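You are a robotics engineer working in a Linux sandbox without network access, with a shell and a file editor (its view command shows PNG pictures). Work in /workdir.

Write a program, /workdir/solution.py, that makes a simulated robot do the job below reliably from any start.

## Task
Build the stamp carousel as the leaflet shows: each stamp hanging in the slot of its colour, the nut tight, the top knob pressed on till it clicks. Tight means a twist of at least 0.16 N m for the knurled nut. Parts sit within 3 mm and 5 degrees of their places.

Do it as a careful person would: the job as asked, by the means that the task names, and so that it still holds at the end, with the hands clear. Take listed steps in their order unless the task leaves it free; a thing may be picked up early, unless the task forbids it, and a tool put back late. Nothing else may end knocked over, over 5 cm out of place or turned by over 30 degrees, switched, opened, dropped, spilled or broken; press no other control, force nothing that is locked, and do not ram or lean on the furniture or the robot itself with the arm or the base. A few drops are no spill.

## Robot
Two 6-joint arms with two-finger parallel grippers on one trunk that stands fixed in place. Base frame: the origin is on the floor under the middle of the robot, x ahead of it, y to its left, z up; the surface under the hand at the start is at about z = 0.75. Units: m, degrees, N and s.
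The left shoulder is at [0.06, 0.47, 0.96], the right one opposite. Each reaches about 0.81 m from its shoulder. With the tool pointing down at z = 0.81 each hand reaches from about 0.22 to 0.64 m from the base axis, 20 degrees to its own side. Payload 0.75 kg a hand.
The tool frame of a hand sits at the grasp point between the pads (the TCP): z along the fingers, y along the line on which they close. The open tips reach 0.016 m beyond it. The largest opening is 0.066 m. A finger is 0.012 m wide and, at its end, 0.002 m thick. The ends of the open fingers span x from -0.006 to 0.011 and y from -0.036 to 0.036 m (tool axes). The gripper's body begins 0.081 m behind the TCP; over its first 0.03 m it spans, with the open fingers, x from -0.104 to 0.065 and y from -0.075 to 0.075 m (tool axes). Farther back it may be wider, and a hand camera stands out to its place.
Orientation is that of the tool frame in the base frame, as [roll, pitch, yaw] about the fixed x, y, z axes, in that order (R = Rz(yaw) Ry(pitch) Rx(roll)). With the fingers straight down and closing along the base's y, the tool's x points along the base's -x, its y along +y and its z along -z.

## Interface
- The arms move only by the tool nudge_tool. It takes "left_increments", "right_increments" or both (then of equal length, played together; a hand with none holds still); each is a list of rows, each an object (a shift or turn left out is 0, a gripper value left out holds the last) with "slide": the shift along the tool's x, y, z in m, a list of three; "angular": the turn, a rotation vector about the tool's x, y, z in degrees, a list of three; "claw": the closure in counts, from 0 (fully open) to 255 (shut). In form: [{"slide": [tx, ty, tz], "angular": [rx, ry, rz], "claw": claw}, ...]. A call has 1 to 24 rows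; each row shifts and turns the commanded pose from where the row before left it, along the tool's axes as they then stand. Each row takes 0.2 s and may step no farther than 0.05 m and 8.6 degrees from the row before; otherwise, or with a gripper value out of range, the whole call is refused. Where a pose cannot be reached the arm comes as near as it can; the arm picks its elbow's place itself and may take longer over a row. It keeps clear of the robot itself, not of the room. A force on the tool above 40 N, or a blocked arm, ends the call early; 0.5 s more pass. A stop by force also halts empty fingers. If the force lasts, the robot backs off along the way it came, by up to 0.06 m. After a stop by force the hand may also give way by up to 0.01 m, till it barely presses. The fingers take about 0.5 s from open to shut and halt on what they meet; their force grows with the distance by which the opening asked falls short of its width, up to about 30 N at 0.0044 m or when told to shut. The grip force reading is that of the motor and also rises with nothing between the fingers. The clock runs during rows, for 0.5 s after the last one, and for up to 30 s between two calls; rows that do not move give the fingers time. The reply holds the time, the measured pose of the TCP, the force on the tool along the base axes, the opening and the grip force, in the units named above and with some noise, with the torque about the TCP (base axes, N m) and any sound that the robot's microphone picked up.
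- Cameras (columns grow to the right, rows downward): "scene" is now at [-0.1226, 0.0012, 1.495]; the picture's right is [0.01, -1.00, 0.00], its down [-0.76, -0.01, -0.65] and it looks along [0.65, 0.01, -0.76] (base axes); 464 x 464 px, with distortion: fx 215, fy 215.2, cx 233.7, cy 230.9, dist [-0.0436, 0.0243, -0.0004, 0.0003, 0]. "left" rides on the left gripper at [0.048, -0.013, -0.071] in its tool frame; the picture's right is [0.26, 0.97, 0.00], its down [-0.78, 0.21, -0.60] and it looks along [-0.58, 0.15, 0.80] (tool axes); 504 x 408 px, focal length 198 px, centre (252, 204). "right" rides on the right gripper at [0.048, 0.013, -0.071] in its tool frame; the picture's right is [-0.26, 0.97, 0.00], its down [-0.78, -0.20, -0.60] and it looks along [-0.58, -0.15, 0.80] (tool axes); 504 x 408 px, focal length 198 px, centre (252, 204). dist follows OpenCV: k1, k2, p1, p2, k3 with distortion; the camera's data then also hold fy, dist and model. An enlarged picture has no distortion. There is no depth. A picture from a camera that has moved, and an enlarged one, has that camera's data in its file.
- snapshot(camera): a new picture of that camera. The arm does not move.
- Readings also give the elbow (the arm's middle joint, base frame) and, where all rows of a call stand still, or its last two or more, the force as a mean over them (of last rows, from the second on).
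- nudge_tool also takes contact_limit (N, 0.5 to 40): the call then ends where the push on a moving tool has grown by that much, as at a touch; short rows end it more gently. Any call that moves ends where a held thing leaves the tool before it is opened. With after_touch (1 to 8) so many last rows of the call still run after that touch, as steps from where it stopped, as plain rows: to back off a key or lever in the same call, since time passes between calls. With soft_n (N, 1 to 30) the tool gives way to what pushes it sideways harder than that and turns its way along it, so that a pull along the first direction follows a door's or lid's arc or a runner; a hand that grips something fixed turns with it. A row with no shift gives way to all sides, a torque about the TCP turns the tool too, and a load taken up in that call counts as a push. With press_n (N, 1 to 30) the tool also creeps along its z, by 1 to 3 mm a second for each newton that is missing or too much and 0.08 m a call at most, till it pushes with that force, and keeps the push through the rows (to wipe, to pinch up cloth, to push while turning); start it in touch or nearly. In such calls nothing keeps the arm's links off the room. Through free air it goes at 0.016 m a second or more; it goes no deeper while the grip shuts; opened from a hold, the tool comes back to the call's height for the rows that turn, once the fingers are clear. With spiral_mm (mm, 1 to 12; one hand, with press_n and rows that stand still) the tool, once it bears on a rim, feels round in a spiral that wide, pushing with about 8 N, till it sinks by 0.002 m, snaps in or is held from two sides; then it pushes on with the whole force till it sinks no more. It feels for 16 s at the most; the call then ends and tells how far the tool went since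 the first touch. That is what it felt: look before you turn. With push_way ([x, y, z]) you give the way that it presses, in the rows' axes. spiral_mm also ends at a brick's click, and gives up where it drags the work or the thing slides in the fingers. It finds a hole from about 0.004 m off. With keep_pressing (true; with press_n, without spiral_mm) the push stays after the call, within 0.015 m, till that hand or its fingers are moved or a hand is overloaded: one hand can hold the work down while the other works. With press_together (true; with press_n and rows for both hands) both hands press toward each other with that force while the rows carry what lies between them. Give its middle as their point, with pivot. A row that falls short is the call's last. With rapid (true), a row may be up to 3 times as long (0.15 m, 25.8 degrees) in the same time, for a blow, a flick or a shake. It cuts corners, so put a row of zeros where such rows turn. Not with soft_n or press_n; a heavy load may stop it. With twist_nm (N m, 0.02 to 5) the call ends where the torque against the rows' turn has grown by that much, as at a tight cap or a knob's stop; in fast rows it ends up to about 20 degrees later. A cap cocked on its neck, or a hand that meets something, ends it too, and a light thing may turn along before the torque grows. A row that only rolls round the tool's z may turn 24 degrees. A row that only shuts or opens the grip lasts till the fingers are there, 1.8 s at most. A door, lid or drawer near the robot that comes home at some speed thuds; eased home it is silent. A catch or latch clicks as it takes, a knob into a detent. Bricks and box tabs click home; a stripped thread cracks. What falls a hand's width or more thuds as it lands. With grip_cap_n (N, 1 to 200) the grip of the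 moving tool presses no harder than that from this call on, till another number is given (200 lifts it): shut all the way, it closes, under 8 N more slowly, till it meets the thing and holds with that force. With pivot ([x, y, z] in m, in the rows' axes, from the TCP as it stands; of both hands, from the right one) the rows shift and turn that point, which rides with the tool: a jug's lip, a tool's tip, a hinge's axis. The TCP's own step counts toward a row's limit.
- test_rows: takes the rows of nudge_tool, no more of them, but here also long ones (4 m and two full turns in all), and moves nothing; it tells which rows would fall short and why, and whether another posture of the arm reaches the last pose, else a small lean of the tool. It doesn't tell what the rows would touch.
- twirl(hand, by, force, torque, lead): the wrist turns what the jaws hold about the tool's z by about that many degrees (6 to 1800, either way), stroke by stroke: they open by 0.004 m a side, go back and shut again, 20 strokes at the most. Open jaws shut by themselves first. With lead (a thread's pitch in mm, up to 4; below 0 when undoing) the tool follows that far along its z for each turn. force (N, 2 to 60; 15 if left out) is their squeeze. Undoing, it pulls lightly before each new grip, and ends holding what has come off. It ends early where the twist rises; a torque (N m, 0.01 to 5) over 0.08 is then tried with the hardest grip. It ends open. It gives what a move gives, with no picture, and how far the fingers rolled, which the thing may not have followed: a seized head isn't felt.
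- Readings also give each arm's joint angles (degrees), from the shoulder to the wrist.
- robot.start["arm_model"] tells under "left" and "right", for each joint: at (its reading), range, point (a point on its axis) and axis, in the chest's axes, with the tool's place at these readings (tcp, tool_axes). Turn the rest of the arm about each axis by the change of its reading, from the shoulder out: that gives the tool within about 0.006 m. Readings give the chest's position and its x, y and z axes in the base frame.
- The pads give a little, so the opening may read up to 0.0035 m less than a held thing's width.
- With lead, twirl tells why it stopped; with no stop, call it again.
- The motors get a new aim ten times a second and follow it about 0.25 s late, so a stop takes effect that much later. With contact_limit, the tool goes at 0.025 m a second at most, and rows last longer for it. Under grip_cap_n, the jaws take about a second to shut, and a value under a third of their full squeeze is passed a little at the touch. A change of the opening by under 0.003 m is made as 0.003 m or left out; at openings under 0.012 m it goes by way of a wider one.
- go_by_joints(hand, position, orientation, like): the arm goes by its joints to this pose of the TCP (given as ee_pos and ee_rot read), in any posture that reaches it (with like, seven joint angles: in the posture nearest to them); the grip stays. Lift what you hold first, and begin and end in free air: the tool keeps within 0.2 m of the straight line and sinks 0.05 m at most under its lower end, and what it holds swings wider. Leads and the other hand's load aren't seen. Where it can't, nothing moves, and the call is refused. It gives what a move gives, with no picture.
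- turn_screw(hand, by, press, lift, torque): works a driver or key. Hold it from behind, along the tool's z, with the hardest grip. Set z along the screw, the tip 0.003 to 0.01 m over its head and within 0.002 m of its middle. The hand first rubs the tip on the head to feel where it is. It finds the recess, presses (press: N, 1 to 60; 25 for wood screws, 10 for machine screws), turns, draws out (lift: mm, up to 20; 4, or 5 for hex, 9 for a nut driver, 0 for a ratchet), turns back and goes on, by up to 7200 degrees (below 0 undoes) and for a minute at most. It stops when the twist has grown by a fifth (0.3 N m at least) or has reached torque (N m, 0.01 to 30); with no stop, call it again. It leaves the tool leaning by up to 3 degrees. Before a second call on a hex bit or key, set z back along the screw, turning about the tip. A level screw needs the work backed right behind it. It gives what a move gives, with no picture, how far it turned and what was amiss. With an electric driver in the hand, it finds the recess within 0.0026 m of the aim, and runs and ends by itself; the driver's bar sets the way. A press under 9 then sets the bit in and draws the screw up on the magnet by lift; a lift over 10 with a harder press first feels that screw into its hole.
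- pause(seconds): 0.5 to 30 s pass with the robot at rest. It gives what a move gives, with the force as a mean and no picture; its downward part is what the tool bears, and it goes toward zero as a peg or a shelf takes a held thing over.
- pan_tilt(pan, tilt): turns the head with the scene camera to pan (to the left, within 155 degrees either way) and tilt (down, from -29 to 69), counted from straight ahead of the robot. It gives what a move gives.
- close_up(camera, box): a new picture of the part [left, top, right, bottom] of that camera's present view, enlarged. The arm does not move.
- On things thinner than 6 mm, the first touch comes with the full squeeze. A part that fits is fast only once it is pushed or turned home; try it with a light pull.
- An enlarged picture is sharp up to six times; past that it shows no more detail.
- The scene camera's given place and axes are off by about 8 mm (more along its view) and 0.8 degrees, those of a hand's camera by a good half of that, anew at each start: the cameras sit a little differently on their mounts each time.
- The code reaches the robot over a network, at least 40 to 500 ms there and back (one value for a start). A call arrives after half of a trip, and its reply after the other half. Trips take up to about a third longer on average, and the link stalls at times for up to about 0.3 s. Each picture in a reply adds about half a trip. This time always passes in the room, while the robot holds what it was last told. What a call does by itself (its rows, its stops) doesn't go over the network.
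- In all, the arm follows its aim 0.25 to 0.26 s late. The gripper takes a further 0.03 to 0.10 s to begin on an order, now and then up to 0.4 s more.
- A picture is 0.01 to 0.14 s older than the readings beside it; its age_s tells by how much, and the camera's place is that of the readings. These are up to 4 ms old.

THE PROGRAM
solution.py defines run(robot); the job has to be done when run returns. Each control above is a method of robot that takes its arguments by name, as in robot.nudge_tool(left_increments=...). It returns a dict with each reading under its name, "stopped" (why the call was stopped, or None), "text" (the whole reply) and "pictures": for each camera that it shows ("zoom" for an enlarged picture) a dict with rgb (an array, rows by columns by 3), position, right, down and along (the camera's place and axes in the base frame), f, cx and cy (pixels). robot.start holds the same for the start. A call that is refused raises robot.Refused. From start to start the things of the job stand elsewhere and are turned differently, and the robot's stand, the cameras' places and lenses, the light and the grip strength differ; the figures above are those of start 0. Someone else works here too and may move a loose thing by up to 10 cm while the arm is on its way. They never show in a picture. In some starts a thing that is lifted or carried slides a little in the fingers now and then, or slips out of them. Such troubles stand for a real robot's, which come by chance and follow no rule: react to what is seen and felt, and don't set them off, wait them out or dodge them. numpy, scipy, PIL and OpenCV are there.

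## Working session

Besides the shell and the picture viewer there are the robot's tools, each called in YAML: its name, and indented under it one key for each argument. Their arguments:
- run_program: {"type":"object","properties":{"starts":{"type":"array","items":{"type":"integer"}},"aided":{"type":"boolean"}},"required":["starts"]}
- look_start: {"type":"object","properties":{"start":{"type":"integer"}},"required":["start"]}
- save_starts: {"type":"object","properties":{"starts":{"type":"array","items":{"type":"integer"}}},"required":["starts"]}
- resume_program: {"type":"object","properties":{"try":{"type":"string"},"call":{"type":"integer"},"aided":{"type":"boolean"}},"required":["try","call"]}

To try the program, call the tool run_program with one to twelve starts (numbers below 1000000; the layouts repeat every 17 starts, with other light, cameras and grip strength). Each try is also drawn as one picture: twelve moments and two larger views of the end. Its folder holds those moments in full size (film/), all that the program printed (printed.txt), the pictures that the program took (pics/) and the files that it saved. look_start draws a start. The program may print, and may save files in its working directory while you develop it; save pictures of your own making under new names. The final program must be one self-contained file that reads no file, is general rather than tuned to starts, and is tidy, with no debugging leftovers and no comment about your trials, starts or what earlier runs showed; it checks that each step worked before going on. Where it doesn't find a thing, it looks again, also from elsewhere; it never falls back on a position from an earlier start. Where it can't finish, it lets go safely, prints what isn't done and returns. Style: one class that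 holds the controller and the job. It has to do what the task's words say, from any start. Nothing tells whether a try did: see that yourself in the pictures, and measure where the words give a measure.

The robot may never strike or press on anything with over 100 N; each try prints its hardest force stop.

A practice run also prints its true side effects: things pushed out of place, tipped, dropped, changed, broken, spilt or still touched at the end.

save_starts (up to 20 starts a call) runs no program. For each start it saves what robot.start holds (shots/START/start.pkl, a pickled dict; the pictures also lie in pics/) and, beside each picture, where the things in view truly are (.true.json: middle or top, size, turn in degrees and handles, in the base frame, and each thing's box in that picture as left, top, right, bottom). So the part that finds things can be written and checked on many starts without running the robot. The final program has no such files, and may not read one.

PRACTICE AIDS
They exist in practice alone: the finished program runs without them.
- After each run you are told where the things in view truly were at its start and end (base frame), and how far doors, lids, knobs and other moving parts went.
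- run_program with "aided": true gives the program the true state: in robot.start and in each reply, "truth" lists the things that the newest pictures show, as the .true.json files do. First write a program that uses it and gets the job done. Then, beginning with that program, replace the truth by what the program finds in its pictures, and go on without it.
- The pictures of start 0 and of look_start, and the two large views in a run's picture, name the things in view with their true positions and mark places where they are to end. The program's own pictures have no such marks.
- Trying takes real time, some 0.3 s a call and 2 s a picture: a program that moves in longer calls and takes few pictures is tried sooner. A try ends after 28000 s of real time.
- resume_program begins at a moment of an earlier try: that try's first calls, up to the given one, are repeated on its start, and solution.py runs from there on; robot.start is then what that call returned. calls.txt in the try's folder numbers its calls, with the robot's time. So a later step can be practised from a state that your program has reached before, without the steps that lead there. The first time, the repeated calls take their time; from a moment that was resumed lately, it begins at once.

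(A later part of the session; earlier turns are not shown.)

run_program:
  starts: [21,25,26,22,29,27]
  aided: true

```text
start 21: the program ran to its end; ended at 200 s after 123 calls; force stops 0; side effects: none; picture: runs/022_start21/film.png
truly, at the start (base frame, m): carousel foot middle [0.495, 0.117, 0.839], turned 176.0 degrees; short sleeve middle [0.534, -0.265, 0.773], turned 95.0 degrees; large slotted disc middle [0.5, 0.479, 0.764], turned -95.0 degrees; knob stamp middle [0.493, -0.302, 0.781], turned -169.0 degrees; knob stamp middle [0.397, -0.045, 0.781], turned -53.0 degrees; knob stamp middle [0.513, -0.157, 0.781], turned -16.0 degrees; knob stamp middle [0.455, -0.101, 0.781], turned 21.0 degrees; knob stamp middle [0.405, -0.259, 0.781], turned 154.0 degrees; knob stamp middle [0.509, 0.008, 0.776], turned -33.0 degrees; long sleeve middle [0.455, -0.27, 0.78], turned -90.0 degrees; small slotted disc middle [0.485, 0.313, 0.764], turned -95.0 degrees; knob stamp middle [0.397, -0.157, 0.781], turned -90.0 degrees; knob stamp middle [0.511, -0.07, 0.781], turned 176.0 degrees; knob stamp middle [0.455, -0.045, 0.781], turned -16.0 degrees; knob stamp middle [0.513, -0.213, 0.781], turned 21.0 degrees; knob stamp middle [0.455, -0.157, 0.781], turned 58.0 degrees
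truly, at the end (base frame, m): carousel foot middle [0.495, 0.117, 0.839], turned 176.0 degrees; short sleeve middle [0.534, -0.265, 0.773], turned 95.0 degrees; large slotted disc middle [0.5, 0.479, 0.764], turned -95.0 degrees; knob stamp middle [0.493, -0.302, 0.781], turned -169.0 degrees; knob stamp middle [0.397, -0.045, 0.781], turned -53.0 degrees; knob stamp middle [0.513, -0.157, 0.781], turned -16.0 degrees; knob stamp middle [0.455, -0.101, 0.781], turned 21.0 degrees; knob stamp middle [0.405, -0.259, 0.781], turned 155.0 degrees; knob stamp middle [0.509, 0.008, 0.776], turned -33.0 degrees; long sleeve middle [0.455, -0.27, 0.78], turned -90.0 degrees; small slotted disc middle [0.485, 0.313, 0.764], turned -95.0 degrees; knob stamp middle [0.397, -0.157, 0.781], turned -90.0 degrees; knob stamp middle [0.511, -0.07, 0.781], turned 176.0 degrees; knob stamp middle [0.455, -0.045, 0.781], turned -16.0 degrees; knob stamp middle [0.41, -0.205, 0.768], turned 100.0 degrees; knob stamp middle [0.455, -0.157, 0.781], turned 58.0 degrees

start 25: the program ran to its end; ended at 208 s after 125 calls; force stops 0; side effects: none; picture: runs/022_start25/film.png
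truly, at the start (base frame, m): carousel foot middle [0.461, 0.156, 0.839], turned -88.0 degrees; short sleeve middle [0.291, -0.043, 0.768], turned -158.0 degrees; large slotted disc middle [0.395, 0.504, 0.764], turned -77.0 degrees; knob stamp middle [0.523, 0.048, 0.776], turned -180.0 degrees; knob stamp middle [0.347, 0.005, 0.781], turned -53.0 degrees; knob stamp middle [0.409, -0.106, 0.781], turned 129.0 degrees; knob stamp middle [0.403, 0.059, 0.776], turned 180.0 degrees; knob stamp middle [0.347, -0.163, 0.781], turned 58.0 degrees; knob stamp middle [0.463, 0.005, 0.781], turned 95.0 degrees; long sleeve middle [0.478, -0.303, 0.775], turned -113.0 degrees; small slotted disc middle [0.433, 0.341, 0.764], turned -77.0 degrees; knob stamp middle [0.393, -0.053, 0.781], turned -167.0 degrees; knob stamp middle [0.482, -0.262, 0.781], turned -81.0 degrees; knob stamp middle [0.405, 0.005, 0.781], turned -16.0 degrees; knob stamp middle [0.479, -0.168, 0.781], turned -127.0 degrees; knob stamp middle [0.414, -0.17, 0.781], turned 66.0 degrees
truly, at the end (base frame, m): carousel foot middle [0.461, 0.156, 0.839], turned -88.0 degrees; short sleeve middle [0.291, -0.043, 0.768], turned -158.0 degrees; large slotted disc middle [0.395, 0.504, 0.764], turned -77.0 degrees; knob stamp middle [0.523, 0.048, 0.776], turned -180.0 degrees; knob stamp middle [0.347, 0.005, 0.781], turned -53.0 degrees; knob stamp middle [0.409, -0.106, 0.781], turned 129.0 degrees; knob stamp middle [0.403, 0.059, 0.776], turned 180.0 degrees; knob stamp middle [0.347, -0.163, 0.781], turned 58.0 degrees; knob stamp middle [0.463, 0.005, 0.781], turned 95.0 degrees; long sleeve middle [0.478, -0.303, 0.775], turned -113.0 degrees; small slotted disc middle [0.433, 0.341, 0.764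], turned -77.0 degrees; knob stamp middle [0.393, -0.053, 0.781], turned -167.0 degrees; knob stamp middle [0.482, -0.262, 0.781], turned -81.0 degrees; knob stamp middle [0.405, 0.005, 0.781], turned -16.0 degrees; knob stamp middle [0.479, -0.168, 0.781], turned -127.0 degrees; knob stamp middle [0.414, -0.17, 0.781], turned 66.0 degrees

start 26: the program ran to its end; ended at 178 s after 118 calls; force stops 0; side effects: none; picture: runs/022_start26/film.png
truly, at the start (base frame, m): carousel foot middle [0.504, 0.086, 0.839], turned -106.0 degrees; short sleeve middle [0.545, -0.313, 0.773], turned -34.0 degrees; large slotted disc middle [0.444, 0.447, 0.764], turned -163.0 degrees; knob stamp middle [0.455, -0.213, 0.781], turned -90.0 degrees; knob stamp middle [0.52, -0.043, 0.781], turned 22.0 degrees; knob stamp middle [0.513, -0.157, 0.781], turned -16.0 degrees; knob stamp middle [0.537, -0.267, 0.781], turned -44.0 degrees; knob stamp middle [0.397, -0.213, 0.781], turned 58.0 degrees; knob stamp middle [0.331, -0.165, 0.776], turned 157.0 degrees; long sleeve middle [0.464, -0.26, 0.78], turned -151.0 degrees; small slotted disc middle [0.43, 0.278, 0.764], turned -89.0 degrees; knob stamp middle [0.397, -0.157, 0.781], turned -90.0 degrees; knob stamp middle [0.513, -0.101, 0.781], turned -53.0 degrees; knob stamp middle [0.447, -0.029, 0.781], turned 82.0 degrees; knob stamp middle [0.513, -0.213, 0.781], turned 21.0 degrees; knob stamp middle [0.453, -0.096, 0.781], turned 0.0 degrees
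truly, at the end (base frame, m): carousel foot middle [0.504, 0.086, 0.839], turned -106.0 degrees; short sleeve middle [0.545, -0.313, 0.773], turned -34.0 degrees; large slotted disc middle [0.444, 0.447, 0.764], turned -163.0 degrees; knob stamp middle [0.455, -0.213, 0.781], turned -90.0 degrees; knob stamp middle [0.52, -0.043, 0.781], turned 22.0 degrees; knob stamp middle [0.513, -0.157, 0.781], turned -16.0 degrees; knob stamp middle [0.537, -0.267, 0.781], turned -44.0 degrees; knob stamp middle [0.397, -0.213, 0.781], turned 58.0 degrees; knob stamp middle [0.331, -0.165, 0.776], turned 157.0 degrees; long sleeve middle [0.464, -0.26, 0.78], turned -151.0 degrees; small slotted disc middle [0.43, 0.278, 0.764], turned -89.0 degrees; knob stamp middle [0.397, -0.157, 0.781], turned -90.0 degrees; knob stamp middle [0.513, -0.101, 0.781], turned -53.0 degrees; knob stamp middle [0.447, -0.029, 0.781], turned 82.0 degrees; knob stamp middle [0.513, -0.213, 0.781], turned 21.0 degrees; knob stamp middle [0.453, -0.096, 0.781], turned 0.0 degrees

start 22: the program ran to its end; ended at 182 s after 122 calls; force stops 0; side effects: none; picture: runs/022_start22/film.png
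truly, at the start (base frame, m): carousel foot middle [0.479, 0.04, 0.839], turned 94.0 degrees; short sleeve middle [0.445, -0.401, 0.768], turned 49.0 degrees; large slotted disc middle [0.426, 0.413, 0.764], turned -99.0 degrees; knob stamp middle [0.405, -0.263, 0.781], turned -90.0 degrees; knob stamp middle [0.347, -0.095, 0.781], turned -53.0 degrees; knob stamp middle [0.463, -0.207, 0.781], turned -16.0 degrees; knob stamp middle [0.405, -0.151, 0.781], turned 21.0 degrees; knob stamp middle [0.347, -0.263, 0.781], turned 58.0 degrees; knob stamp middle [0.487, -0.149, 0.781], turned -95.0 degrees; long sleeve middle [0.519, -0.283, 0.775], turned 165.0 degrees; small slotted disc middle [0.398, 0.248, 0.764], turned -99.0 degrees; knob stamp middle [0.422, -0.323, 0.781], turned -114.0 degrees; knob stamp middle [0.475, -0.338, 0.781], turned -43.0 degrees; knob stamp middle [0.425, -0.1, 0.781], turned -30.0 degrees; knob stamp middle [0.463, -0.263, 0.781], turned 21.0 degrees; knob stamp middle [0.338, -0.199, 0.781], turned -98.0 degrees
truly, at the end (base frame, m): carousel foot middle [0.479, 0.04, 0.839], turned 94.0 degrees; short sleeve middle [0.445, -0.401, 0.768], turned 49.0 degrees; large slotted disc middle [0.426, 0.413, 0.764], turned -99.0 degrees; knob stamp middle [0.405, -0.263, 0.781], turned -90.0 degrees; knob stamp middle [0.347, -0.095, 0.781], turned -53.0 degrees; knob stamp middle [0.463, -0.207, 0.781], turned -16.0 degrees; knob stamp middle [0.405, -0.151, 0.781], turned 21.0 degrees; knob stamp middle [0.347, -0.263, 0.781], turned 58.0 degrees; knob stamp middle [0.487, -0.149, 0.781], turned -95.0 degrees; long sleeve middle [0.519, -0.283, 0.775], turned 165.0 degrees; small slotted disc middle [0.398, 0.248, 0.764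], turned -99.0 degrees; knob stamp middle [0.422, -0.323, 0.781], turned -114.0 degrees; knob stamp middle [0.475, -0.338, 0.781], turned -43.0 degrees; knob stamp middle [0.425, -0.1, 0.781], turned -30.0 degrees; knob stamp middle [0.463, -0.263, 0.781], turned 21.0 degrees; knob stamp middle [0.338, -0.199, 0.781], turned -98.0 degrees

start 29: the program ran to its end; ended at 239 s after 124 calls; force stops 0; side effects: none; picture: runs/022_start29/film.png
truly, at the start (base frame, m): carousel foot middle [0.565, 0.177, 0.839], turned -80.0 degrees; short sleeve middle [0.539, -0.237, 0.773], turned 35.0 degrees; large slotted disc middle [0.556, 0.507, 0.764], turned -90.0 degrees; knob stamp middle [0.505, -0.163, 0.781], turned -90.0 degrees; knob stamp middle [0.478, -0.101, 0.781], turned -37.0 degrees; knob stamp middle [0.553, -0.11, 0.781], turned -1.0 degrees; knob stamp middle [0.583, 0.058, 0.776], turned -66.0 degrees; knob stamp middle [0.447, -0.163, 0.781], turned 58.0 degrees; knob stamp middle [0.563, 0.005, 0.781], turned 95.0 degrees; long sleeve middle [0.418, -0.301, 0.775], turned 2.0 degrees; small slotted disc middle [0.556, 0.34, 0.764], turned -90.0 degrees; knob stamp middle [0.382, -0.081, 0.776], turned 101.0 degrees; knob stamp middle [0.591, -0.06, 0.781], turned 74.0 degrees; knob stamp middle [0.509, 0.021, 0.781], turned -143.0 degrees; knob stamp middle [0.563, -0.163, 0.781], turned 21.0 degrees; knob stamp middle [0.539, -0.058, 0.781], turned -64.0 degrees
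truly, at the end (base frame, m): carousel foot middle [0.565, 0.177, 0.839], turned -80.0 degrees; short sleeve middle [0.539, -0.237, 0.773], turned 35.0 degrees; large slotted disc middle [0.556, 0.507, 0.764], turned -90.0 degrees; knob stamp middle [0.505, -0.163, 0.781], turned -90.0 degrees; knob stamp middle [0.478, -0.101, 0.781], turned -37.0 degrees; knob stamp middle [0.553, -0.11, 0.781], turned -1.0 degrees; knob stamp middle [0.583, 0.058, 0.776], turned -66.0 degrees; knob stamp middle [0.447, -0.163, 0.781], turned 58.0 degrees; knob stamp middle [0.563, 0.005, 0.781], turned 95.0 degrees; long sleeve middle [0.418, -0.301, 0.775], turned 2.0 degrees; small slotted disc middle [0.556, 0.34, 0.764], turned -90.0 degrees; knob stamp middle [0.382, -0.081, 0.776], turned 101.0 degrees; knob stamp middle [0.591, -0.06, 0.781], turned 74.0 degrees; knob stamp middle [0.509, 0.021, 0.781], turned -143.0 degrees; knob stamp middle [0.563, -0.163, 0.781], turned 21.0 degrees; knob stamp middle [0.539, -0.058, 0.781], turned -64.0 degrees

start 27: the program ran to its end; ended at 191 s after 117 calls; force stops 0; side effects: none; picture: runs/022_start27/film.png
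truly, at the start (base frame, m): carousel foot middle [0.449, 0.148, 0.839], turned -63.0 degrees; short sleeve middle [0.54, -0.232, 0.773], turned -153.0 degrees; large slotted disc middle [0.43, 0.509, 0.764], turned -89.0 degrees; knob stamp middle [0.452, -0.154, 0.781], turned -90.0 degrees; knob stamp middle [0.368, 0.029, 0.781], turned -53.0 degrees; knob stamp middle [0.51, -0.099, 0.781], turned -16.0 degrees; knob stamp middle [0.438, -0.047, 0.781], turned -6.0 degrees; knob stamp middle [0.394, -0.154, 0.781], turned 58.0 degrees; knob stamp middle [0.511, 0.013, 0.781], turned 95.0 degrees; long sleeve middle [0.487, -0.24, 0.78], turned 128.0 degrees; small slotted disc middle [0.432, 0.342, 0.764], turned -89.0 degrees; knob stamp middle [0.367, -0.098, 0.781], turned 23.0 degrees; knob stamp middle [0.511, -0.043, 0.781], turned -53.0 degrees; knob stamp middle [0.433, 0.028, 0.781], turned -21.0 degrees; knob stamp middle [0.51, -0.155, 0.781], turned 21.0 degrees; knob stamp middle [0.452, -0.098, 0.781], turned 58.0 degrees
truly, at the end (base frame, m): carousel foot middle [0.449, 0.148, 0.839], turned -63.0 degrees; short sleeve middle [0.54, -0.232, 0.773], turned -153.0 degrees; large slotted disc middle [0.43, 0.509, 0.764], turned -89.0 degrees; knob stamp middle [0.452, -0.154, 0.781], turned -90.0 degrees; knob stamp middle [0.368, 0.029, 0.781], turned -53.0 degrees; knob stamp middle [0.51, -0.099, 0.781], turned -16.0 degrees; knob stamp middle [0.438, -0.047, 0.781], turned -6.0 degrees; knob stamp middle [0.394, -0.154, 0.781], turned 58.0 degrees; knob stamp middle [0.511, 0.013, 0.781], turned 95.0 degrees; long sleeve middle [0.487, -0.24, 0.78], turned 128.0 degrees; small slotted disc middle [0.432, 0.342, 0.764], turned -89.0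 degrees; knob stamp middle [0.367, -0.098, 0.781], turned 23.0 degrees; knob stamp middle [0.511, -0.043, 0.781], turned -53.0 degrees; knob stamp middle [0.433, 0.028, 0.781], turned -21.0 degrees; knob stamp middle [0.51, -0.155, 0.781], turned 21.0 degrees; knob stamp middle [0.452, -0.098, 0.781], turned 58.0 degrees
```

```bash
cd /workdir; for d in runs/022_*; do echo $d; tail -3 $d/printed.txt; grep -E "inspect|TEXT|REFUS" $d/log.txt | cut -c1-150; done
```

```text
runs/022_start21
84 inspect long sleeve [ 454.4 -270.8  780. ] q0.72 m0.68 [ 454.9 -270.6  779.7] 754.7 axis [  0.  -0. 100.]
89 inspect short sleeve [ 533.1 -265.9  773. ] q0.86 m0.84 [ 533.7 -266.1  772.8] 754.7 axis [  0.  -0. 100.]
94 inspect washer [572.7 -69.3 754.2] q0.85 m0.80 [572.6 -69.2 753.9] 749.5 axis [ -0.  -0. 100.]
99 inspect nut [ 503.7 -353.3  757. ] q0.85 m0.82 [ 503.7 -352.3  758.5] 751.8 axis [  0.8 -31.4  94.9]
104 inspect knob [ 371.8 -325.6  760.8] q0.63 m0.62 [ 372.  -320.7  766.3] 776.4 axis [ 28.4  17.5 -94.3]
runs/022_start22
83 inspect long sleeve [ 521.6 -282.   775.2] q0.89 m0.86 [ 521.3 -282.3  775.8] 750.8 axis [  0.  -0. 100.]
88 inspect short sleeve [ 447.5 -400.5  768.1] q0.89 m0.86 [ 447.4 -400.9  768. ] 749.9 axis [  0.   0. 100.]
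93 inspect washer [ 288.7 -216.   754.4] q0.99 m0.97 [ 288.7 -216.   754.8] 750.4 axis [ -0.  -0. 100.]
98 inspect nut [ 351.6 -352.3  762. ] q0.89 m0.85 [ 351.5 -352.4  762. ] 755.0 axis [  0.   0. 100.]
103 inspect knob [ 369.1 -274.3  765.7] NONE
runs/022_start25
84 inspect long sleeve [ 476.9 -307.3  775. ] q0.95 m0.91 [ 477.2 -307.6  774.5] 749.4 axis [  0.  -0. 100.]
89 inspect short sleeve [292.1 -45.7 768.5] q0.91 m0.87 [292.4 -45.7 769.8] 751.8 axis [  0.  -0. 100.]
94 inspect washer [ 337.8 -109.3  759.5] q0.92 m0.86 [ 337.7 -109.1  760.4] 756.1 axis [  0.  -0. 100.]
99 inspect nut [ 330.8 -282.   757. ] q0.77 m0.72 [ 327.4 -279.7  762.2] 755.1 axis [  0.   0. 100.]
104 inspect knob [ 423.1 -279.3  765.8] q0.65 m0.60 [ 422.2 -279.5  767.5] 756.7 axis [  0.   0. 100.]
runs/022_start26
84 inspect long sleeve [ 474.2 -255.3  780.1] q0.75 m0.74 [ 473.8 -254.9  780.2] 755.1 axis [  0.   0. 100.]
89 inspect short sleeve [ 556.2 -307.5  773. ] q0.80 m0.77 [ 555.6 -306.9  773.2] 755.2 axis [  0.   0. 100.]
94 inspect washer [ 507.  -350.3  754.5] q0.98 m0.95 [ 506.3 -349.8  754.3] 750.0 axis [ -0.   0. 100.]
99 inspect nut [ 383.5 -301.4  762. ] q0.88 m0.83 [ 383.2 -301.3  761.2] 754.2 axis [  0.   0. 100.]
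runs/022_start27
84 inspect long sleeve [ 488.9 -242.9  779.9] q0.72 m0.70 [ 488.9 -242.6  779.5] 754.5 axis [  0.  -0. 100.]
89 inspect short sleeve [ 541.8 -235.5  773. ] q0.88 m0.86 [ 541.9 -235.3  772.6] 754.6 axis [  0.  -0. 100.]
94 inspect washer [ 409.5 -305.   754.4] q0.99 m0.98 [ 409.2 -304.6  754.5] 750.1 axis [ -0.   0. 100.]
99 inspect nut [339.6 -35.  761.9] q0.94 m0.78 [342.  -34.5 759.7] 753.2 axis [-37.3   3.   92.7]
104 inspect knob [ 382.4 -253.3  765.8] q0.63 m0.61 [ 382.7 -254.2  766.6] 755.8 axis [ -0.   0. 100.]
runs/022_start29
83 inspect long sleeve [ 415.2 -305.2  775. ] q0.93 m0.89 [ 414.5 -305.2  774.9] 749.9 axis [  0.   0. 100.]
88 inspect short sleeve [ 536.9 -243.   773.1] q0.86 m0.83 [ 536.5 -243.   773.4] 755.3 axis [  0.   0. 100.]
93 inspect washer [488.8 -59.  759.4] q0.89 m0.87 [488.8 -59.2 759.8] 755.5 axis [ -0.  -0. 100.]
98 inspect nut [ 463.5 -280.8  762. ] q0.83 m0.80 [ 463.  -280.8  761.6] 754.6 axis [ -0.   0. 100.]
103 inspect knob [ 559.9 -309.5  760.8] q0.58 m0.54 [ 557.8 -309.5  764.3] 753.5 axis [ -0.  -0. 100.]
```

```bash
cd /workdir; ls; ls dev dev/src; wc -l dev/src/*; cat dev/src/00_head.py dev/src/10_kin.py dev/src/20_motion.py
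```

```text
dev
pics
runs
shots
solution.py
start0
dev:
an1.py
an2.py
an3.py
an4.py
an5.py
an6.py
an7.py
an8.py
an9.py
build.py
cal.pkl
cal2.pkl
cal3.pkl
core.py
dims.py
e1.py
e2.py
e3.py
e4.py
e5.py
e6.py
e7.py
ed.py
fric.pkl
harness.py
kin.py
lib0.py
m.py
mont.py
off.py
plot.py
poses.pkl
small.pkl
src
t1.py
t10.py
t11.py
t12.py
t13.py
t14.py
t15.py
t15b.py
t16.py
t17.py
t18.py
t19.py
t2.py
t20.py
t21.py
t3.py
t4.py
t5.py
t6.py
t7.py
t8.py
t9.py
topdown.py
vis0.py

dev/src:
00_head.py
10_kin.py
20_motion.py
30_vision.py
40_calib.py
50_survey.py
60_handle.py
70_job.py
   99 dev/src/00_head.py
   98 dev/src/10_kin.py
  258 dev/src/20_motion.py
  341 dev/src/30_vision.py
   92 dev/src/40_calib.py
  253 dev/src/50_survey.py
  263 dev/src/60_handle.py
  127 dev/src/70_job.py
 1531 total
"""Builds the stamp carousel with two soft arms, guided by their cameras.

The cameras and arms are calibrated against the parts first. Every part is then
found by fitting its outline to the pictures, picked up, checked in the hand,
put in its place and checked there.
"""
from types import SimpleNamespace as Record

import cv2
import numpy as np
from scipy.optimize import linear_sum_assignment
from scipy.spatial.transform import Rotation

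MM = 1e-3
DEG = np.pi / 180
UP = np.array([0.0, 0.0, 1.0])


class StampCarousel:
    """The controller of the robot and the job."""

    DESK = 0.750
    TRAY = 0.755
    RIM = 0.765
    ABOVE_PARTS = 0.805
    OPENING = 0.066
    PLAY = 0.014
    EASY_TILT = 22
    HAND = 0.2
    STRETCH = 0.592
    STRAIGHT_ELBOW = 24 * DEG
    STRAIGHT_WRIST = 28 * DEG
    STIFFNESS = np.array([43, 265, 227, 10, 37, 10])
    # Round parts in mm: cylinders (radius, bottom, top, fillet) and circles on them (radius, height).
    PARTS = {
        "stamp": ([(13.9, 0, 12, 0.5), (4.25, 16, 34, 0), (11, 34, 52, 2)], [(6.5, 52)]),
        "cap": ([(11, -18, 0, 2)], [(6.5, 0)]),
        "dot": ([], [(7, 0)]),
        "short sleeve": ([(9, 0, 36, 0.4)], [(4.6, 36), (4.6, 0)]),
        "long sleeve": ([(9, 0, 50, 0.4)], [(4.6, 50), (4.6, 0)]),
        "washer": ([(12, 0, 8.6, 0.3)], [(4.6, 8.6)]),
        "nut": ([(14.8, 4, 14, 0.3), (7, 0, 4, 0.3)], [(4.5, 14), (4.3, 0)]),
        "knob": ([(10.4, 0, 21.5, 0.4), (11.9, 1, 20.5, 9)], []),
        "foot": ([(61, 0, 8, 1), (4, 18, 178, 0.8)], []),
        "post": ([(4, -40, 0, 0.8)], []),
        "large disc": ([(15, 6, 19.8, 0.5)], [(4.5, 19.8)]),
        "small disc": ([(15, 6, 19.8, 0.5)], [(4.5, 19.8)]),
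        "large disc rim": ([(15, 6, 19.6, 0.5)], [(4.5, 19.6), (75, 6)]),
        "small disc rim": ([(15, 6, 19.6, 0.5)], [(4.5, 19.6), (60, 6)]),
    }
    # The circle (radius, height) on which a part shows its colour.
    PAINT = {"stamp": (8.3, 52), "cap": (8.3, 0), "dot": (3.5, 0), "short sleeve": (7, 36), "long sleeve": (7, 50),
             "washer": (8.3, 8.6), "nut": (10, 14), "knob": (6, 21)}
    # A usual reading of the white of a stamp's label, and colours in per cent of it.
    WHITE = np.array([190, 188, 180])
    COLOURS = {
        "red": (70, 25, 23), "orange": (91, 55, 28), "yellow": (93, 81, 26), "green": (29, 53, 31),
        "blue": (24, 36, 69), "purple": (45, 32, 62), "pink": (88, 58, 71), "teal": (23, 56, 58),
        "white": (92, 92, 92), "brown": (42, 30, 24), "gray": (53, 55, 57), "black": (22, 22, 23),
        "short sleeve": (65, 66, 70), "long sleeve": (65, 66, 70), "washer": (100, 100, 100),
        "nut": (58, 46, 20), "knob": (22, 22, 24),
    }
    # The width at which a part is held and how far the fingertips go below its top, in mm.
    GRIPS = {"stamp": (22, 14), "short sleeve": (18, 16), "long sleeve": (18, 18), "washer": (24, 6.5),
             "nut": (29.5, 9.5), "knob": (24, 17), "large disc": (30, 11.5), "small disc": (30, 11.5)}
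    # Leans in degrees at which a part that is not upright comes to rest.
    FALLEN = {"stamp": (94, 180), "short sleeve": (90,), "long sleeve": (90,), "nut": (180,), "knob": (180, 90)}
    STACK = ("short sleeve", "large disc", "long sleeve", "small disc", "washer", "nut", "knob")
    # Radii in mm of a disc's rim, of the seats in its slots and of the ring of dots, the dots' own
    # radius, and the slots' colours, anticlockwise from above.
    DISCS = {
        "large disc": Record(rim=75, seat=60, ring=39.5, dot=7.4,
                             colours=("red", "orange", "yellow", "green", "blue", "purple")),
        "small disc": Record(rim=60, seat=45, ring=26, dot=6.5,
                             colours=("pink", "teal", "white", "brown", "gray", "black")),
    }
    PITCH = 1.25
    TIGHT = 0.27
    TIPS = 18.5
    DOME = 18
    PLATE = 6
    SHOULDER = 34
    SLOT = 5.2
    # A finger as half spaces (normal in the tool's axes, bound in mm), y counted from its inner face.
    FINGER = np.array([(0, -1, 0, -0.3), (0, 0, 1, 18.5), (1, 0, 0.36, 16), (-1, 0, 0.36, 12), (0, 1, 0.27, 8),
                       (0, 0, -1, 55)])

    def __init__(self, robot):
        self.robot = robot
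        self.state = robot.start
        self.things = {}
        self.shapes = {kind: self.make_shape(kind) for kind in self.PARTS}
        self.head = Record(name="scene", errors=np.zeros(6),
                           spread=np.r_[[10 * MM] * 3, [1 * DEG] * 3])
        self.head.lens = self.make_view(self.head, robot.start["pictures"]["scene"])
        self.arms = [self.make_arm(name) for name in ("left", "right")]
        self.left, self.right = self.arms
        self.survey = []
        self.failed_grasps = []

    # ------------------------------------------------------------------ kinematics

    @staticmethod
    def spin(vector):
        return cv2.Rodrigues(np.asarray(vector, float))[0]

    @staticmethod
    def angle_of(matrix):
        return cv2.Rodrigues(np.ascontiguousarray(matrix))[0].ravel()

    @staticmethod
    def unit(vectors):
        return vectors / np.maximum(np.linalg.norm(vectors, axis=-1, keepdims=True), 1e-12)

    @staticmethod
    def frame(columns):
        u, _, vt = np.linalg.svd(np.array(columns, float).T)
        return u @ vt

    @staticmethod
    def cross(a, b):
        first, second = [1, 2, 0], [2, 0, 1]
        return a[..., first] * b[..., second] - a[..., second] * b[..., first]

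    def make_arm(self, name):
        start = self.robot.start
        model, chest = start["arm_model"][name], np.array(start["chest position"])
        joints = [0, 1, 3, 4, 5, 6]
        arm = Record(
            name=name, joints=joints, held=None, command=None,
            zero=np.radians(model["at"])[joints], limits=np.radians(model["range"])[joints],
            points=np.array(model["point"])[joints] + chest, axes=self.unit(np.array(model["axis"])[joints]),
            tcp=np.array(model["tcp"]) + chest, tool=self.frame(model["tool_axes"]),
            # Joint offsets, bending of three joints under their load, shift and turn of the camera.
            errors=np.zeros(15),
            spread=np.r_[[2 * DEG] * 6, [0.1 * DEG, 0.2 * DEG, 1 * DEG], [4 * MM] * 3, [0.5 * DEG] * 3])
        arm.shoulder = arm.points[1]
        self.read(arm)
        position, rotation = self.reading(arm)
        picture = start["pictures"][name]
        arm.mount = (rotation.T @ (picture["position"] - position),
                     rotation.T @ self.frame([picture[key] for key in ("right", "down", "along")]))
        arm.lens = self.make_view(arm, picture)
        return arm

    def chain(self, arm, q):
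        """The tool's pose at these joint angles, with each joint's axis and a point on it."""
        rotation, shift = np.eye(3), np.zeros(3)
        axes, points = np.empty((6, 3)), np.empty((6, 3))
        for j in range(6):
            axes[j], points[j] = rotation @ arm.axes[j], rotation @ arm.points[j] + shift
            rotation = rotation @ self.spin(arm.axes[j] * (q[j] - arm.zero[j]))
            shift = points[j] - rotation @ arm.points[j]
        return rotation @ arm.tcp + shift, rotation @ arm.tool, axes, points

    def jacobian(self, point, axes, points):
        return np.vstack([self.cross(axes, point - points).T, axes.T])

    def load(self, arm, q):
        """The torque of the arm's weight on each joint, in N m."""
        _, rotation, axes, points = self.chain(arm, q)
        weights = np.array([7.85, 7.36, 8.34])
        centres = np.array([0.3 * points[1] + 0.7 * points[2], (points[2] + points[4]) / 2,
                            points[4] + 0.08 * rotation[:, 2]])
        torque = np.zeros(6)
        for first, j in enumerate((1, 2, 4)):
            lever = weights[first:] @ (centres[first:] - points[j])
            torque[j] = lever[0] * axes[j, 1] - lever[1] * axes[j, 0]
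        return torque

    def bend(self, arm, q):
        """How far each link truly lies from its motor's reading."""
        offset = arm.errors[:6].copy()
        offset[[1, 2, 4]] += arm.errors[6:9] * self.load(arm, q)[[1, 2, 4]]
        return offset

    def tool(self, arm, q=None):
        """The calibrated pose of the tool."""
        q = arm.q if q is None else q
        return self.chain(arm, q + self.bend(arm, q))[:2]

    def reading(self, arm):
        return (np.array(self.state[arm.name + "_ee_pos"]),
                Rotation.from_euler("xyz", self.state[arm.name + "_ee_rot"], degrees=True).as_matrix())

    def joints_at(self, arm, position, rotation, near):
        """Joint angles close to near that match a pose of the readings."""
        now, turned, axes, points = self.chain(arm, near)
        weight = np.repeat([1 / (0.1 * MM), 1 / (0.04 * DEG)], 3)
        system = self.jacobian(now, axes, points) * weight[:, None]
        miss = np.r_[position - now, self.angle_of(rotation @ turned.T)] * weight
        return near + np.linalg.solve(system.T @ system + np.eye(6) / (0.15 * DEG) ** 2, system.T @ miss)

    def read(self, arm):
        coarse = np.radians(self.state[arm.name + "_joint angles"])[arm.joints]
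        arm.q = self.joints_at(arm, *self.reading(arm), coarse)
        arm.width = self.state[arm.name + "_width"]

    # ------------------------------------------------------------------ motion

    def call(self, control, **arguments):
        self.state = getattr(self.robot, control)(**arguments)
        for arm in self.arms:
            self.read(arm)
            if arm.held:
                position, rotation = self.tool(arm)
                arm.held.thing.position = position + rotation @ arm.held.point
                arm.held.thing.rotation = rotation @ arm.held.rotation
        return self.state

    @staticmethod
    def bare(tilt, reach=0.0):
        """The hold of an empty hand: a point on the tool's axis, and up in the tool's axes at this tilt."""
        return Record(point=np.array([0, 0, reach]), up=-np.array([np.sin(tilt * DEG), 0, np.cos(tilt * DEG)]))

    def pose(self, arm, point, hold, turn=0.0):
        """The pose that has the hold upright at the point, the tool facing away from the shoulder but for turn."""
        side = self.unit(np.array([0, 1.0, 0]) - hold.up[1] * hold.up)
        bearing = np.arctan2(*(point - arm.shoulder)[1::-1]) + turn * DEG
        rotation = self.spin(UP * bearing) @ np.array([self.cross(side, hold.up), side, hold.up])
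        return Record(point=np.array(point, float), rotation=rotation, local=hold.point)

    def stretch(self, arm, pose):
        """How far the wrist is from the shoulder in this pose."""
        return np.linalg.norm(pose.point - pose.rotation @ (pose.local + UP * self.HAND) - arm.shoulder)

    def within_reach(self, arm, pose, slack=5 * MM):
        """The pose, drawn toward the shoulder as far as is needed to reach it."""
        wrist = pose.point - pose.rotation @ (pose.local + UP * self.HAND) - arm.shoulder
        beyond = np.hypot(*wrist[:2]) - np.sqrt(max((self.STRETCH + slack - 1e-6) ** 2 - wrist[2] ** 2, 0))
        return Record(point=pose.point - max(beyond, 0) * self.unit(wrist * [1, 1, 0]),
                      rotation=pose.rotation, local=pose.local)

    def solve(self, arm, pose, q):
        """Joint readings for a pose. Its turn about the vertical gives way to keep the forearm's roll small."""
        weight = 1 / np.array([0.1 * MM] * 3 + [0.1 * DEG, 0.1 * DEG, 8 * DEG])
        roll = np.eye(6)[3] / (20 * DEG) ** 2
        for _ in range(15):
            true = q + self.bend(arm, q)
            position, rotation, axes, points = self.chain(arm, true)
            point = position + rotation @ pose.local
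            lean = self.cross(rotation @ pose.rotation[2], UP)
            miss = np.r_[pose.point - point, lean[:2], self.angle_of(pose.rotation @ rotation.T)[2]] * weight
            system = self.jacobian(point, axes, points) * weight[:, None]
            step = np.linalg.solve(system.T @ system + np.diag(roll + 1), system.T @ miss - roll * true)
            q = np.clip(q + step * min(1, 0.3 / np.abs(step).max()), *arm.limits.T)
            q[2] = max(q[2], self.STRAIGHT_ELBOW)
            if np.abs(step).max() < 0.03 * DEG:
                break
        return q

    def comfortable(self, arm, pose):
        """Whether the arm reaches the pose with neither its elbow nor its wrist close to straight."""
        if self.stretch(arm, pose) > self.STRETCH:
            return False
        bearing = np.arctan2(*(pose.point - arm.shoulder)[1::-1])
        q = self.solve(arm, pose, np.radians([0, 20, 90, 0, 70, 0]) + np.eye(6)[0] * self.heading(arm, bearing))
        inside = np.all(np.abs(q - arm.limits.mean(axis=1)) < np.ptp(arm.limits, axis=1) / 2 - 3 * DEG)
        return inside and q[4] > self.STRAIGHT_WRIST and abs(q[3]) < 55 * DEG and q[1] > -50 * DEG

    def heading(self, arm, bearing):
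        """The first joint's reading that points the arm this way."""
        return arm.zero[0] + (bearing - np.arctan2(*(arm.tcp - arm.shoulder)[1::-1])) * np.sign(arm.axes[0, 2])

    def present(self, arm, local):
        position, rotation = self.tool(arm)
        return Record(point=position + rotation @ local, rotation=rotation, local=local)

    def between(self, arm, first, last, pace):
        """Poses from after the first to the last, at most pace apart, on an arc about the shoulder."""
        ends, turns = [], []
        for pose in (first, last):
            x, y, z = pose.point - arm.shoulder
            ends.append(np.array([np.arctan2(y, x), np.hypot(x, y), z]))
            turns.append(self.spin(-UP * ends[-1][0]) @ pose.rotation)
        swing = self.angle_of(turns[1] @ turns[0].T)
        count = int(max(np.linalg.norm(last.point - first.point) / pace,
                        (np.linalg.norm(swing) + abs(ends[1][0] - ends[0][0])) / (pace * 200 * DEG))) + 1
        poses = []
        for share in np.arange(1, count + 1) / count:
            bearing, radius, z = ends[0] + share * (ends[1] - ends[0])
            poses.append(self.within_reach(arm, Record(
                point=arm.shoulder + [radius * np.cos(bearing), radius * np.sin(bearing), z],
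                rotation=self.spin(UP * bearing) @ self.spin(share * swing) @ turns[0], local=last.local)))
        return poses

    def lead(self, arm, q, way):
        """The command that brings the joints to q against their sag and, going this way, their friction."""
        load = self.load(arm, q)
        sag = np.array([0, -0.12 - 0.17 * load[1], -0.1 * load[2], 0, -0.35 * load[4], 0])
        friction = np.array([0.11, 0.43 + 0.087 * abs(load[1]), 0.41, 0.1, 0.13, 0.1])
        return q + (sag + friction * way) * DEG

    def send(self, arm, commands, rest=2, **options):
        """Plays joint commands as rows, rounded as the robot rounds them so that its commanded pose stays known."""
        rows, ends = [], []
        position, rotation = arm.command
        for q in commands:
            goal, turned = self.chain(arm, q)[:2]
            count = int(max(np.linalg.norm(goal - position) / 0.048,
                            np.linalg.norm(self.angle_of(rotation.T @ turned)) / (8.3 * DEG))) + 1
            for left in range(count, 0, -1):
                slide = np.round(rotation.T @ (goal - position) / left, 4)
                angular = np.round(self.angle_of(rotation.T @ turned) / DEG / left, 2)
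                rows.append({"slide": slide.tolist(), "angular": angular.tolist()})
                position, rotation = position + rotation @ slide, rotation @ self.spin(angular * DEG)
                ends.append((position, rotation))
        rows += [{"slide": [0, 0, 0]}] * rest
        ends += [(position, rotation)] * rest
        for first in range(0, len(rows), 24):
            reply = self.call("nudge_tool", **{arm.name + "_increments": rows[first:first + 24]}, **options)
            arm.command = ends[:first + 24][-1]
            if reply["stopped"] or "out of reach" in reply["text"]:
                self.anchor(arm)
                raise RuntimeError(f"the {arm.name} arm stopped: {reply['stopped'] or 'out of reach'}")

    def follow(self, arm, poses, rest=2, push=0.0, **options):
        """Moves through the poses, taking up each joint's friction as it changes its way and pushing down with push N."""
        q, held_at, commands = arm.q, arm.q, []
        for pose in poses:
            q = self.solve(arm, pose, q)
            way = np.clip((q - held_at) / (0.05 * DEG), -1, 1)
            give = -push * self.jacobian(pose.point, *self.chain(arm, q + self.bend(arm, q))[2:])[2] / self.STIFFNESS
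            if not commands and len(poses) > 1:
                commands.append(self.lead(arm, arm.q, 0.9 * way) + give)
            held_at = np.where(np.abs(way) == 1, q, held_at)
            commands.append(self.lead(arm, q, way) + give)
        self.send(arm, commands, rest, **options)

    def miss(self, arm, pose):
        return pose.point - self.present(arm, pose.local).point

    def settle(self, arm, pose, tolerance):
        """Corrects the pose until it is met within the tolerance, in mm sideways and in height."""
        extra = np.zeros(3)
        for _ in range(6):
            miss = self.miss(arm, pose)
            if np.hypot(*miss[:2]) < tolerance[0] * MM and abs(miss[2]) < tolerance[1] * MM:
                return
            extra = 0.7 * extra + 0.4 * np.clip(miss, -3 * MM, 3 * MM)
            self.follow(arm, [self.shifted(pose, extra)], rest=3)

    def move(self, arm, pose, pace=0.008, tolerance=None, **options):
        """Goes straight to a pose nearby, pace metres a row."""
        self.follow(arm, self.between(arm, self.present(arm, pose.local), pose, pace), **options)
        if tolerance:
            self.settle(arm, pose, tolerance)

    @staticmethod
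    def shifted(pose, shift):
        return Record(point=pose.point + shift, rotation=pose.rotation, local=pose.local)

    def anchor(self, arm):
        """Gives the arm a known commanded pose where it stands."""
        for q in (self.lead(arm, arm.q, 0), arm.q):
            position, rotation = self.chain(arm, q)[:2]
            position, angles = position.round(4), Rotation.from_matrix(rotation).as_euler("xyz", degrees=True).round(1)
            arm.command = position, Rotation.from_euler("xyz", angles, degrees=True).as_matrix()
            try:
                self.call("go_by_joints", hand=arm.name, position=position.tolist(), orientation=angles.tolist(),
                          like=np.degrees(np.insert(q, 2, 0)).tolist())
                return
            except self.robot.Refused:
                continue

    def open_to(self, arm, width):
        """Sets the opening of the fingers; 0 shuts them with their full force."""
        claw = 255 if width == 0 else int(np.clip(252 * (1 - width / self.OPENING), 0, 252))
        reply = self.call("nudge_tool", **{arm.name + "_increments": [{"claw": claw}, {"claw": claw}]})
        if reply["stopped"]:
            self.anchor(arm)

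    # ------------------------------------------------------------------ keeping clear

    def hull(self, arm, width):
        """Points on the gripper, in the tool's axes."""
        x, y, z = arm.mount[0] + arm.errors[-6:-3]
        boxes = [((-27, 30), (-75, 75), (-115, -81)), ((-25, 25), (-30, 30), (-165, -115)),
                 ((-104, -55), (-22, 22), (-142, -100)), ((-55, -25), (-15, 15), (-135, -108)),
                 ((x / MM - 10, x / MM + 19), (y / MM - 13, y / MM + 13), (z / MM - 25, z / MM + 7))]
        for side in (-1, 1):
            for level in (self.TIPS, 8, 0, -10, -20, -30, -40, -50, -65):
                depth = max(level, -50)
                boxes.append(((-11.5 + 0.36 * depth, 15.5 - 0.36 * depth),
                              sorted(side * (width / 2 / MM + np.array([0, 7 - 0.27 * depth]))), (level, level)))
        points = [np.stack(np.meshgrid(*(np.linspace(low, high, int((high - low + 13) / 14) + 1) for low, high in box)),
                           axis=-1).reshape(-1, 3) for box in boxes]
        return np.vstack(points) * MM

    def obstacles(self, skip=()):
        """Upright cylinders (x, y, radius, top) around all parts that no hand holds."""
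        cylinders = [np.zeros(4)]
        for name, thing in self.things.items():
            if name not in skip and thing.place not in ("hand", "lost"):
                axis = thing.rotation[:, 2]
                lean = np.hypot(*axis[:2])
                for radius, bottom, top, _ in self.shapes[thing.kind].bulk:
                    middle, half = thing.position + axis * (bottom + top) / 2, (top - bottom) / 2
                    cylinders.append([*middle[:2], radius + half * lean, middle[2] + half * abs(axis[2]) + radius * lean])
        return np.array(cylinders)

    def clearance(self, poses, points, cylinders, floor=0.0):
        """The least distance between points of the tool, in any of these poses, and the cylinders or the floor."""
        least = 1.0
        for pose in poses:
            world = pose.point + (points - pose.local) @ pose.rotation.T
            near = cylinders[np.hypot(*(cylinders[:, :2] - pose.point[:2]).T) < cylinders[:, 2] + 0.3]
            aside = np.hypot(world[:, :1] - near[:, 0], world[:, 1:2] - near[:, 1]) - near[:, 2]
            above = world[:, 2:] - near[:, 3]
            gaps = np.hypot(np.maximum(aside, 0), np.maximum(above, 0)) + np.minimum(np.maximum(aside, above), 0)
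            least = min(least, gaps.min(initial=1.0), world[:, 2].min() - floor)
        return least

    def carried(self, arm):
        """Points on the gripper and on what it holds."""
        points = self.hull(arm, arm.width)
        if arm.held is None:
            return points
        rings = [self.circle(radius, height, 8 * MM)[0] for outer, *heights, _ in self.shapes[arm.held.thing.kind].bulk
                 for radius in np.arange(outer, 0, -10 * MM) for height in heights]
        return np.vstack([points, arm.held.point + np.vstack(rings) @ arm.held.rotation.T])

    def travel(self, arm, goal, margin=0.014, parking=False):
        """Goes to a pose anywhere: up, across and down, no higher than is needed to keep clear of the parts."""
        if not parking:
            self.park(self.other(arm))
        start = self.present(arm, goal.local)
        points, cylinders = self.carried(arm), self.obstacles()
        ends = min(self.clearance([start, goal], points, cylinders) - 2 * MM, margin)
        best = None
        for height in np.arange(max(start.point[2], goal.point[2]), 1.15, 0.015).tolist() or [1.15]:
            tops = [self.within_reach(arm, Record(point=np.r_[pose.point[:2], height], rotation=pose.rotation,
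                                                  local=goal.local)) for pose in (start, goal)]
            across = self.between(arm, *tops, 0.012)
            room = min(self.clearance(across, points, cylinders, self.ABOVE_PARTS) - margin,
                       self.clearance(self.between(arm, tops[1], goal, 0.012), points, cylinders) - ends)
            if best is None or room > best[0] + MM:
                best = room, tops
            if room >= 0:
                break
        first, second = best[1]
        poses = []
        for origin, target, pace in ((start, first, 0.022), (first, second, 0.032), (second, goal, 0.02)):
            if np.linalg.norm(target.point - origin.point) > MM or target is second:
                poses += self.between(arm, origin, target, pace) + [target]
        self.follow(arm, poses[:-1])

    def park(self, arm):
        """Moves the hand beside its shoulder, out of the way of the other hand and of the scene camera."""
        spot = arm.shoulder + [0.24, 0.1 * arm.shoulder[1], 0.06]
        if np.linalg.norm(self.tool(arm)[0] - spot) > 0.03:
            self.travel(arm, self.pose(arm, spot, self.bare(0)), margin=0.03, parking=True)

    def other(self, arm):
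        return self.right if arm is self.left else self.left
```

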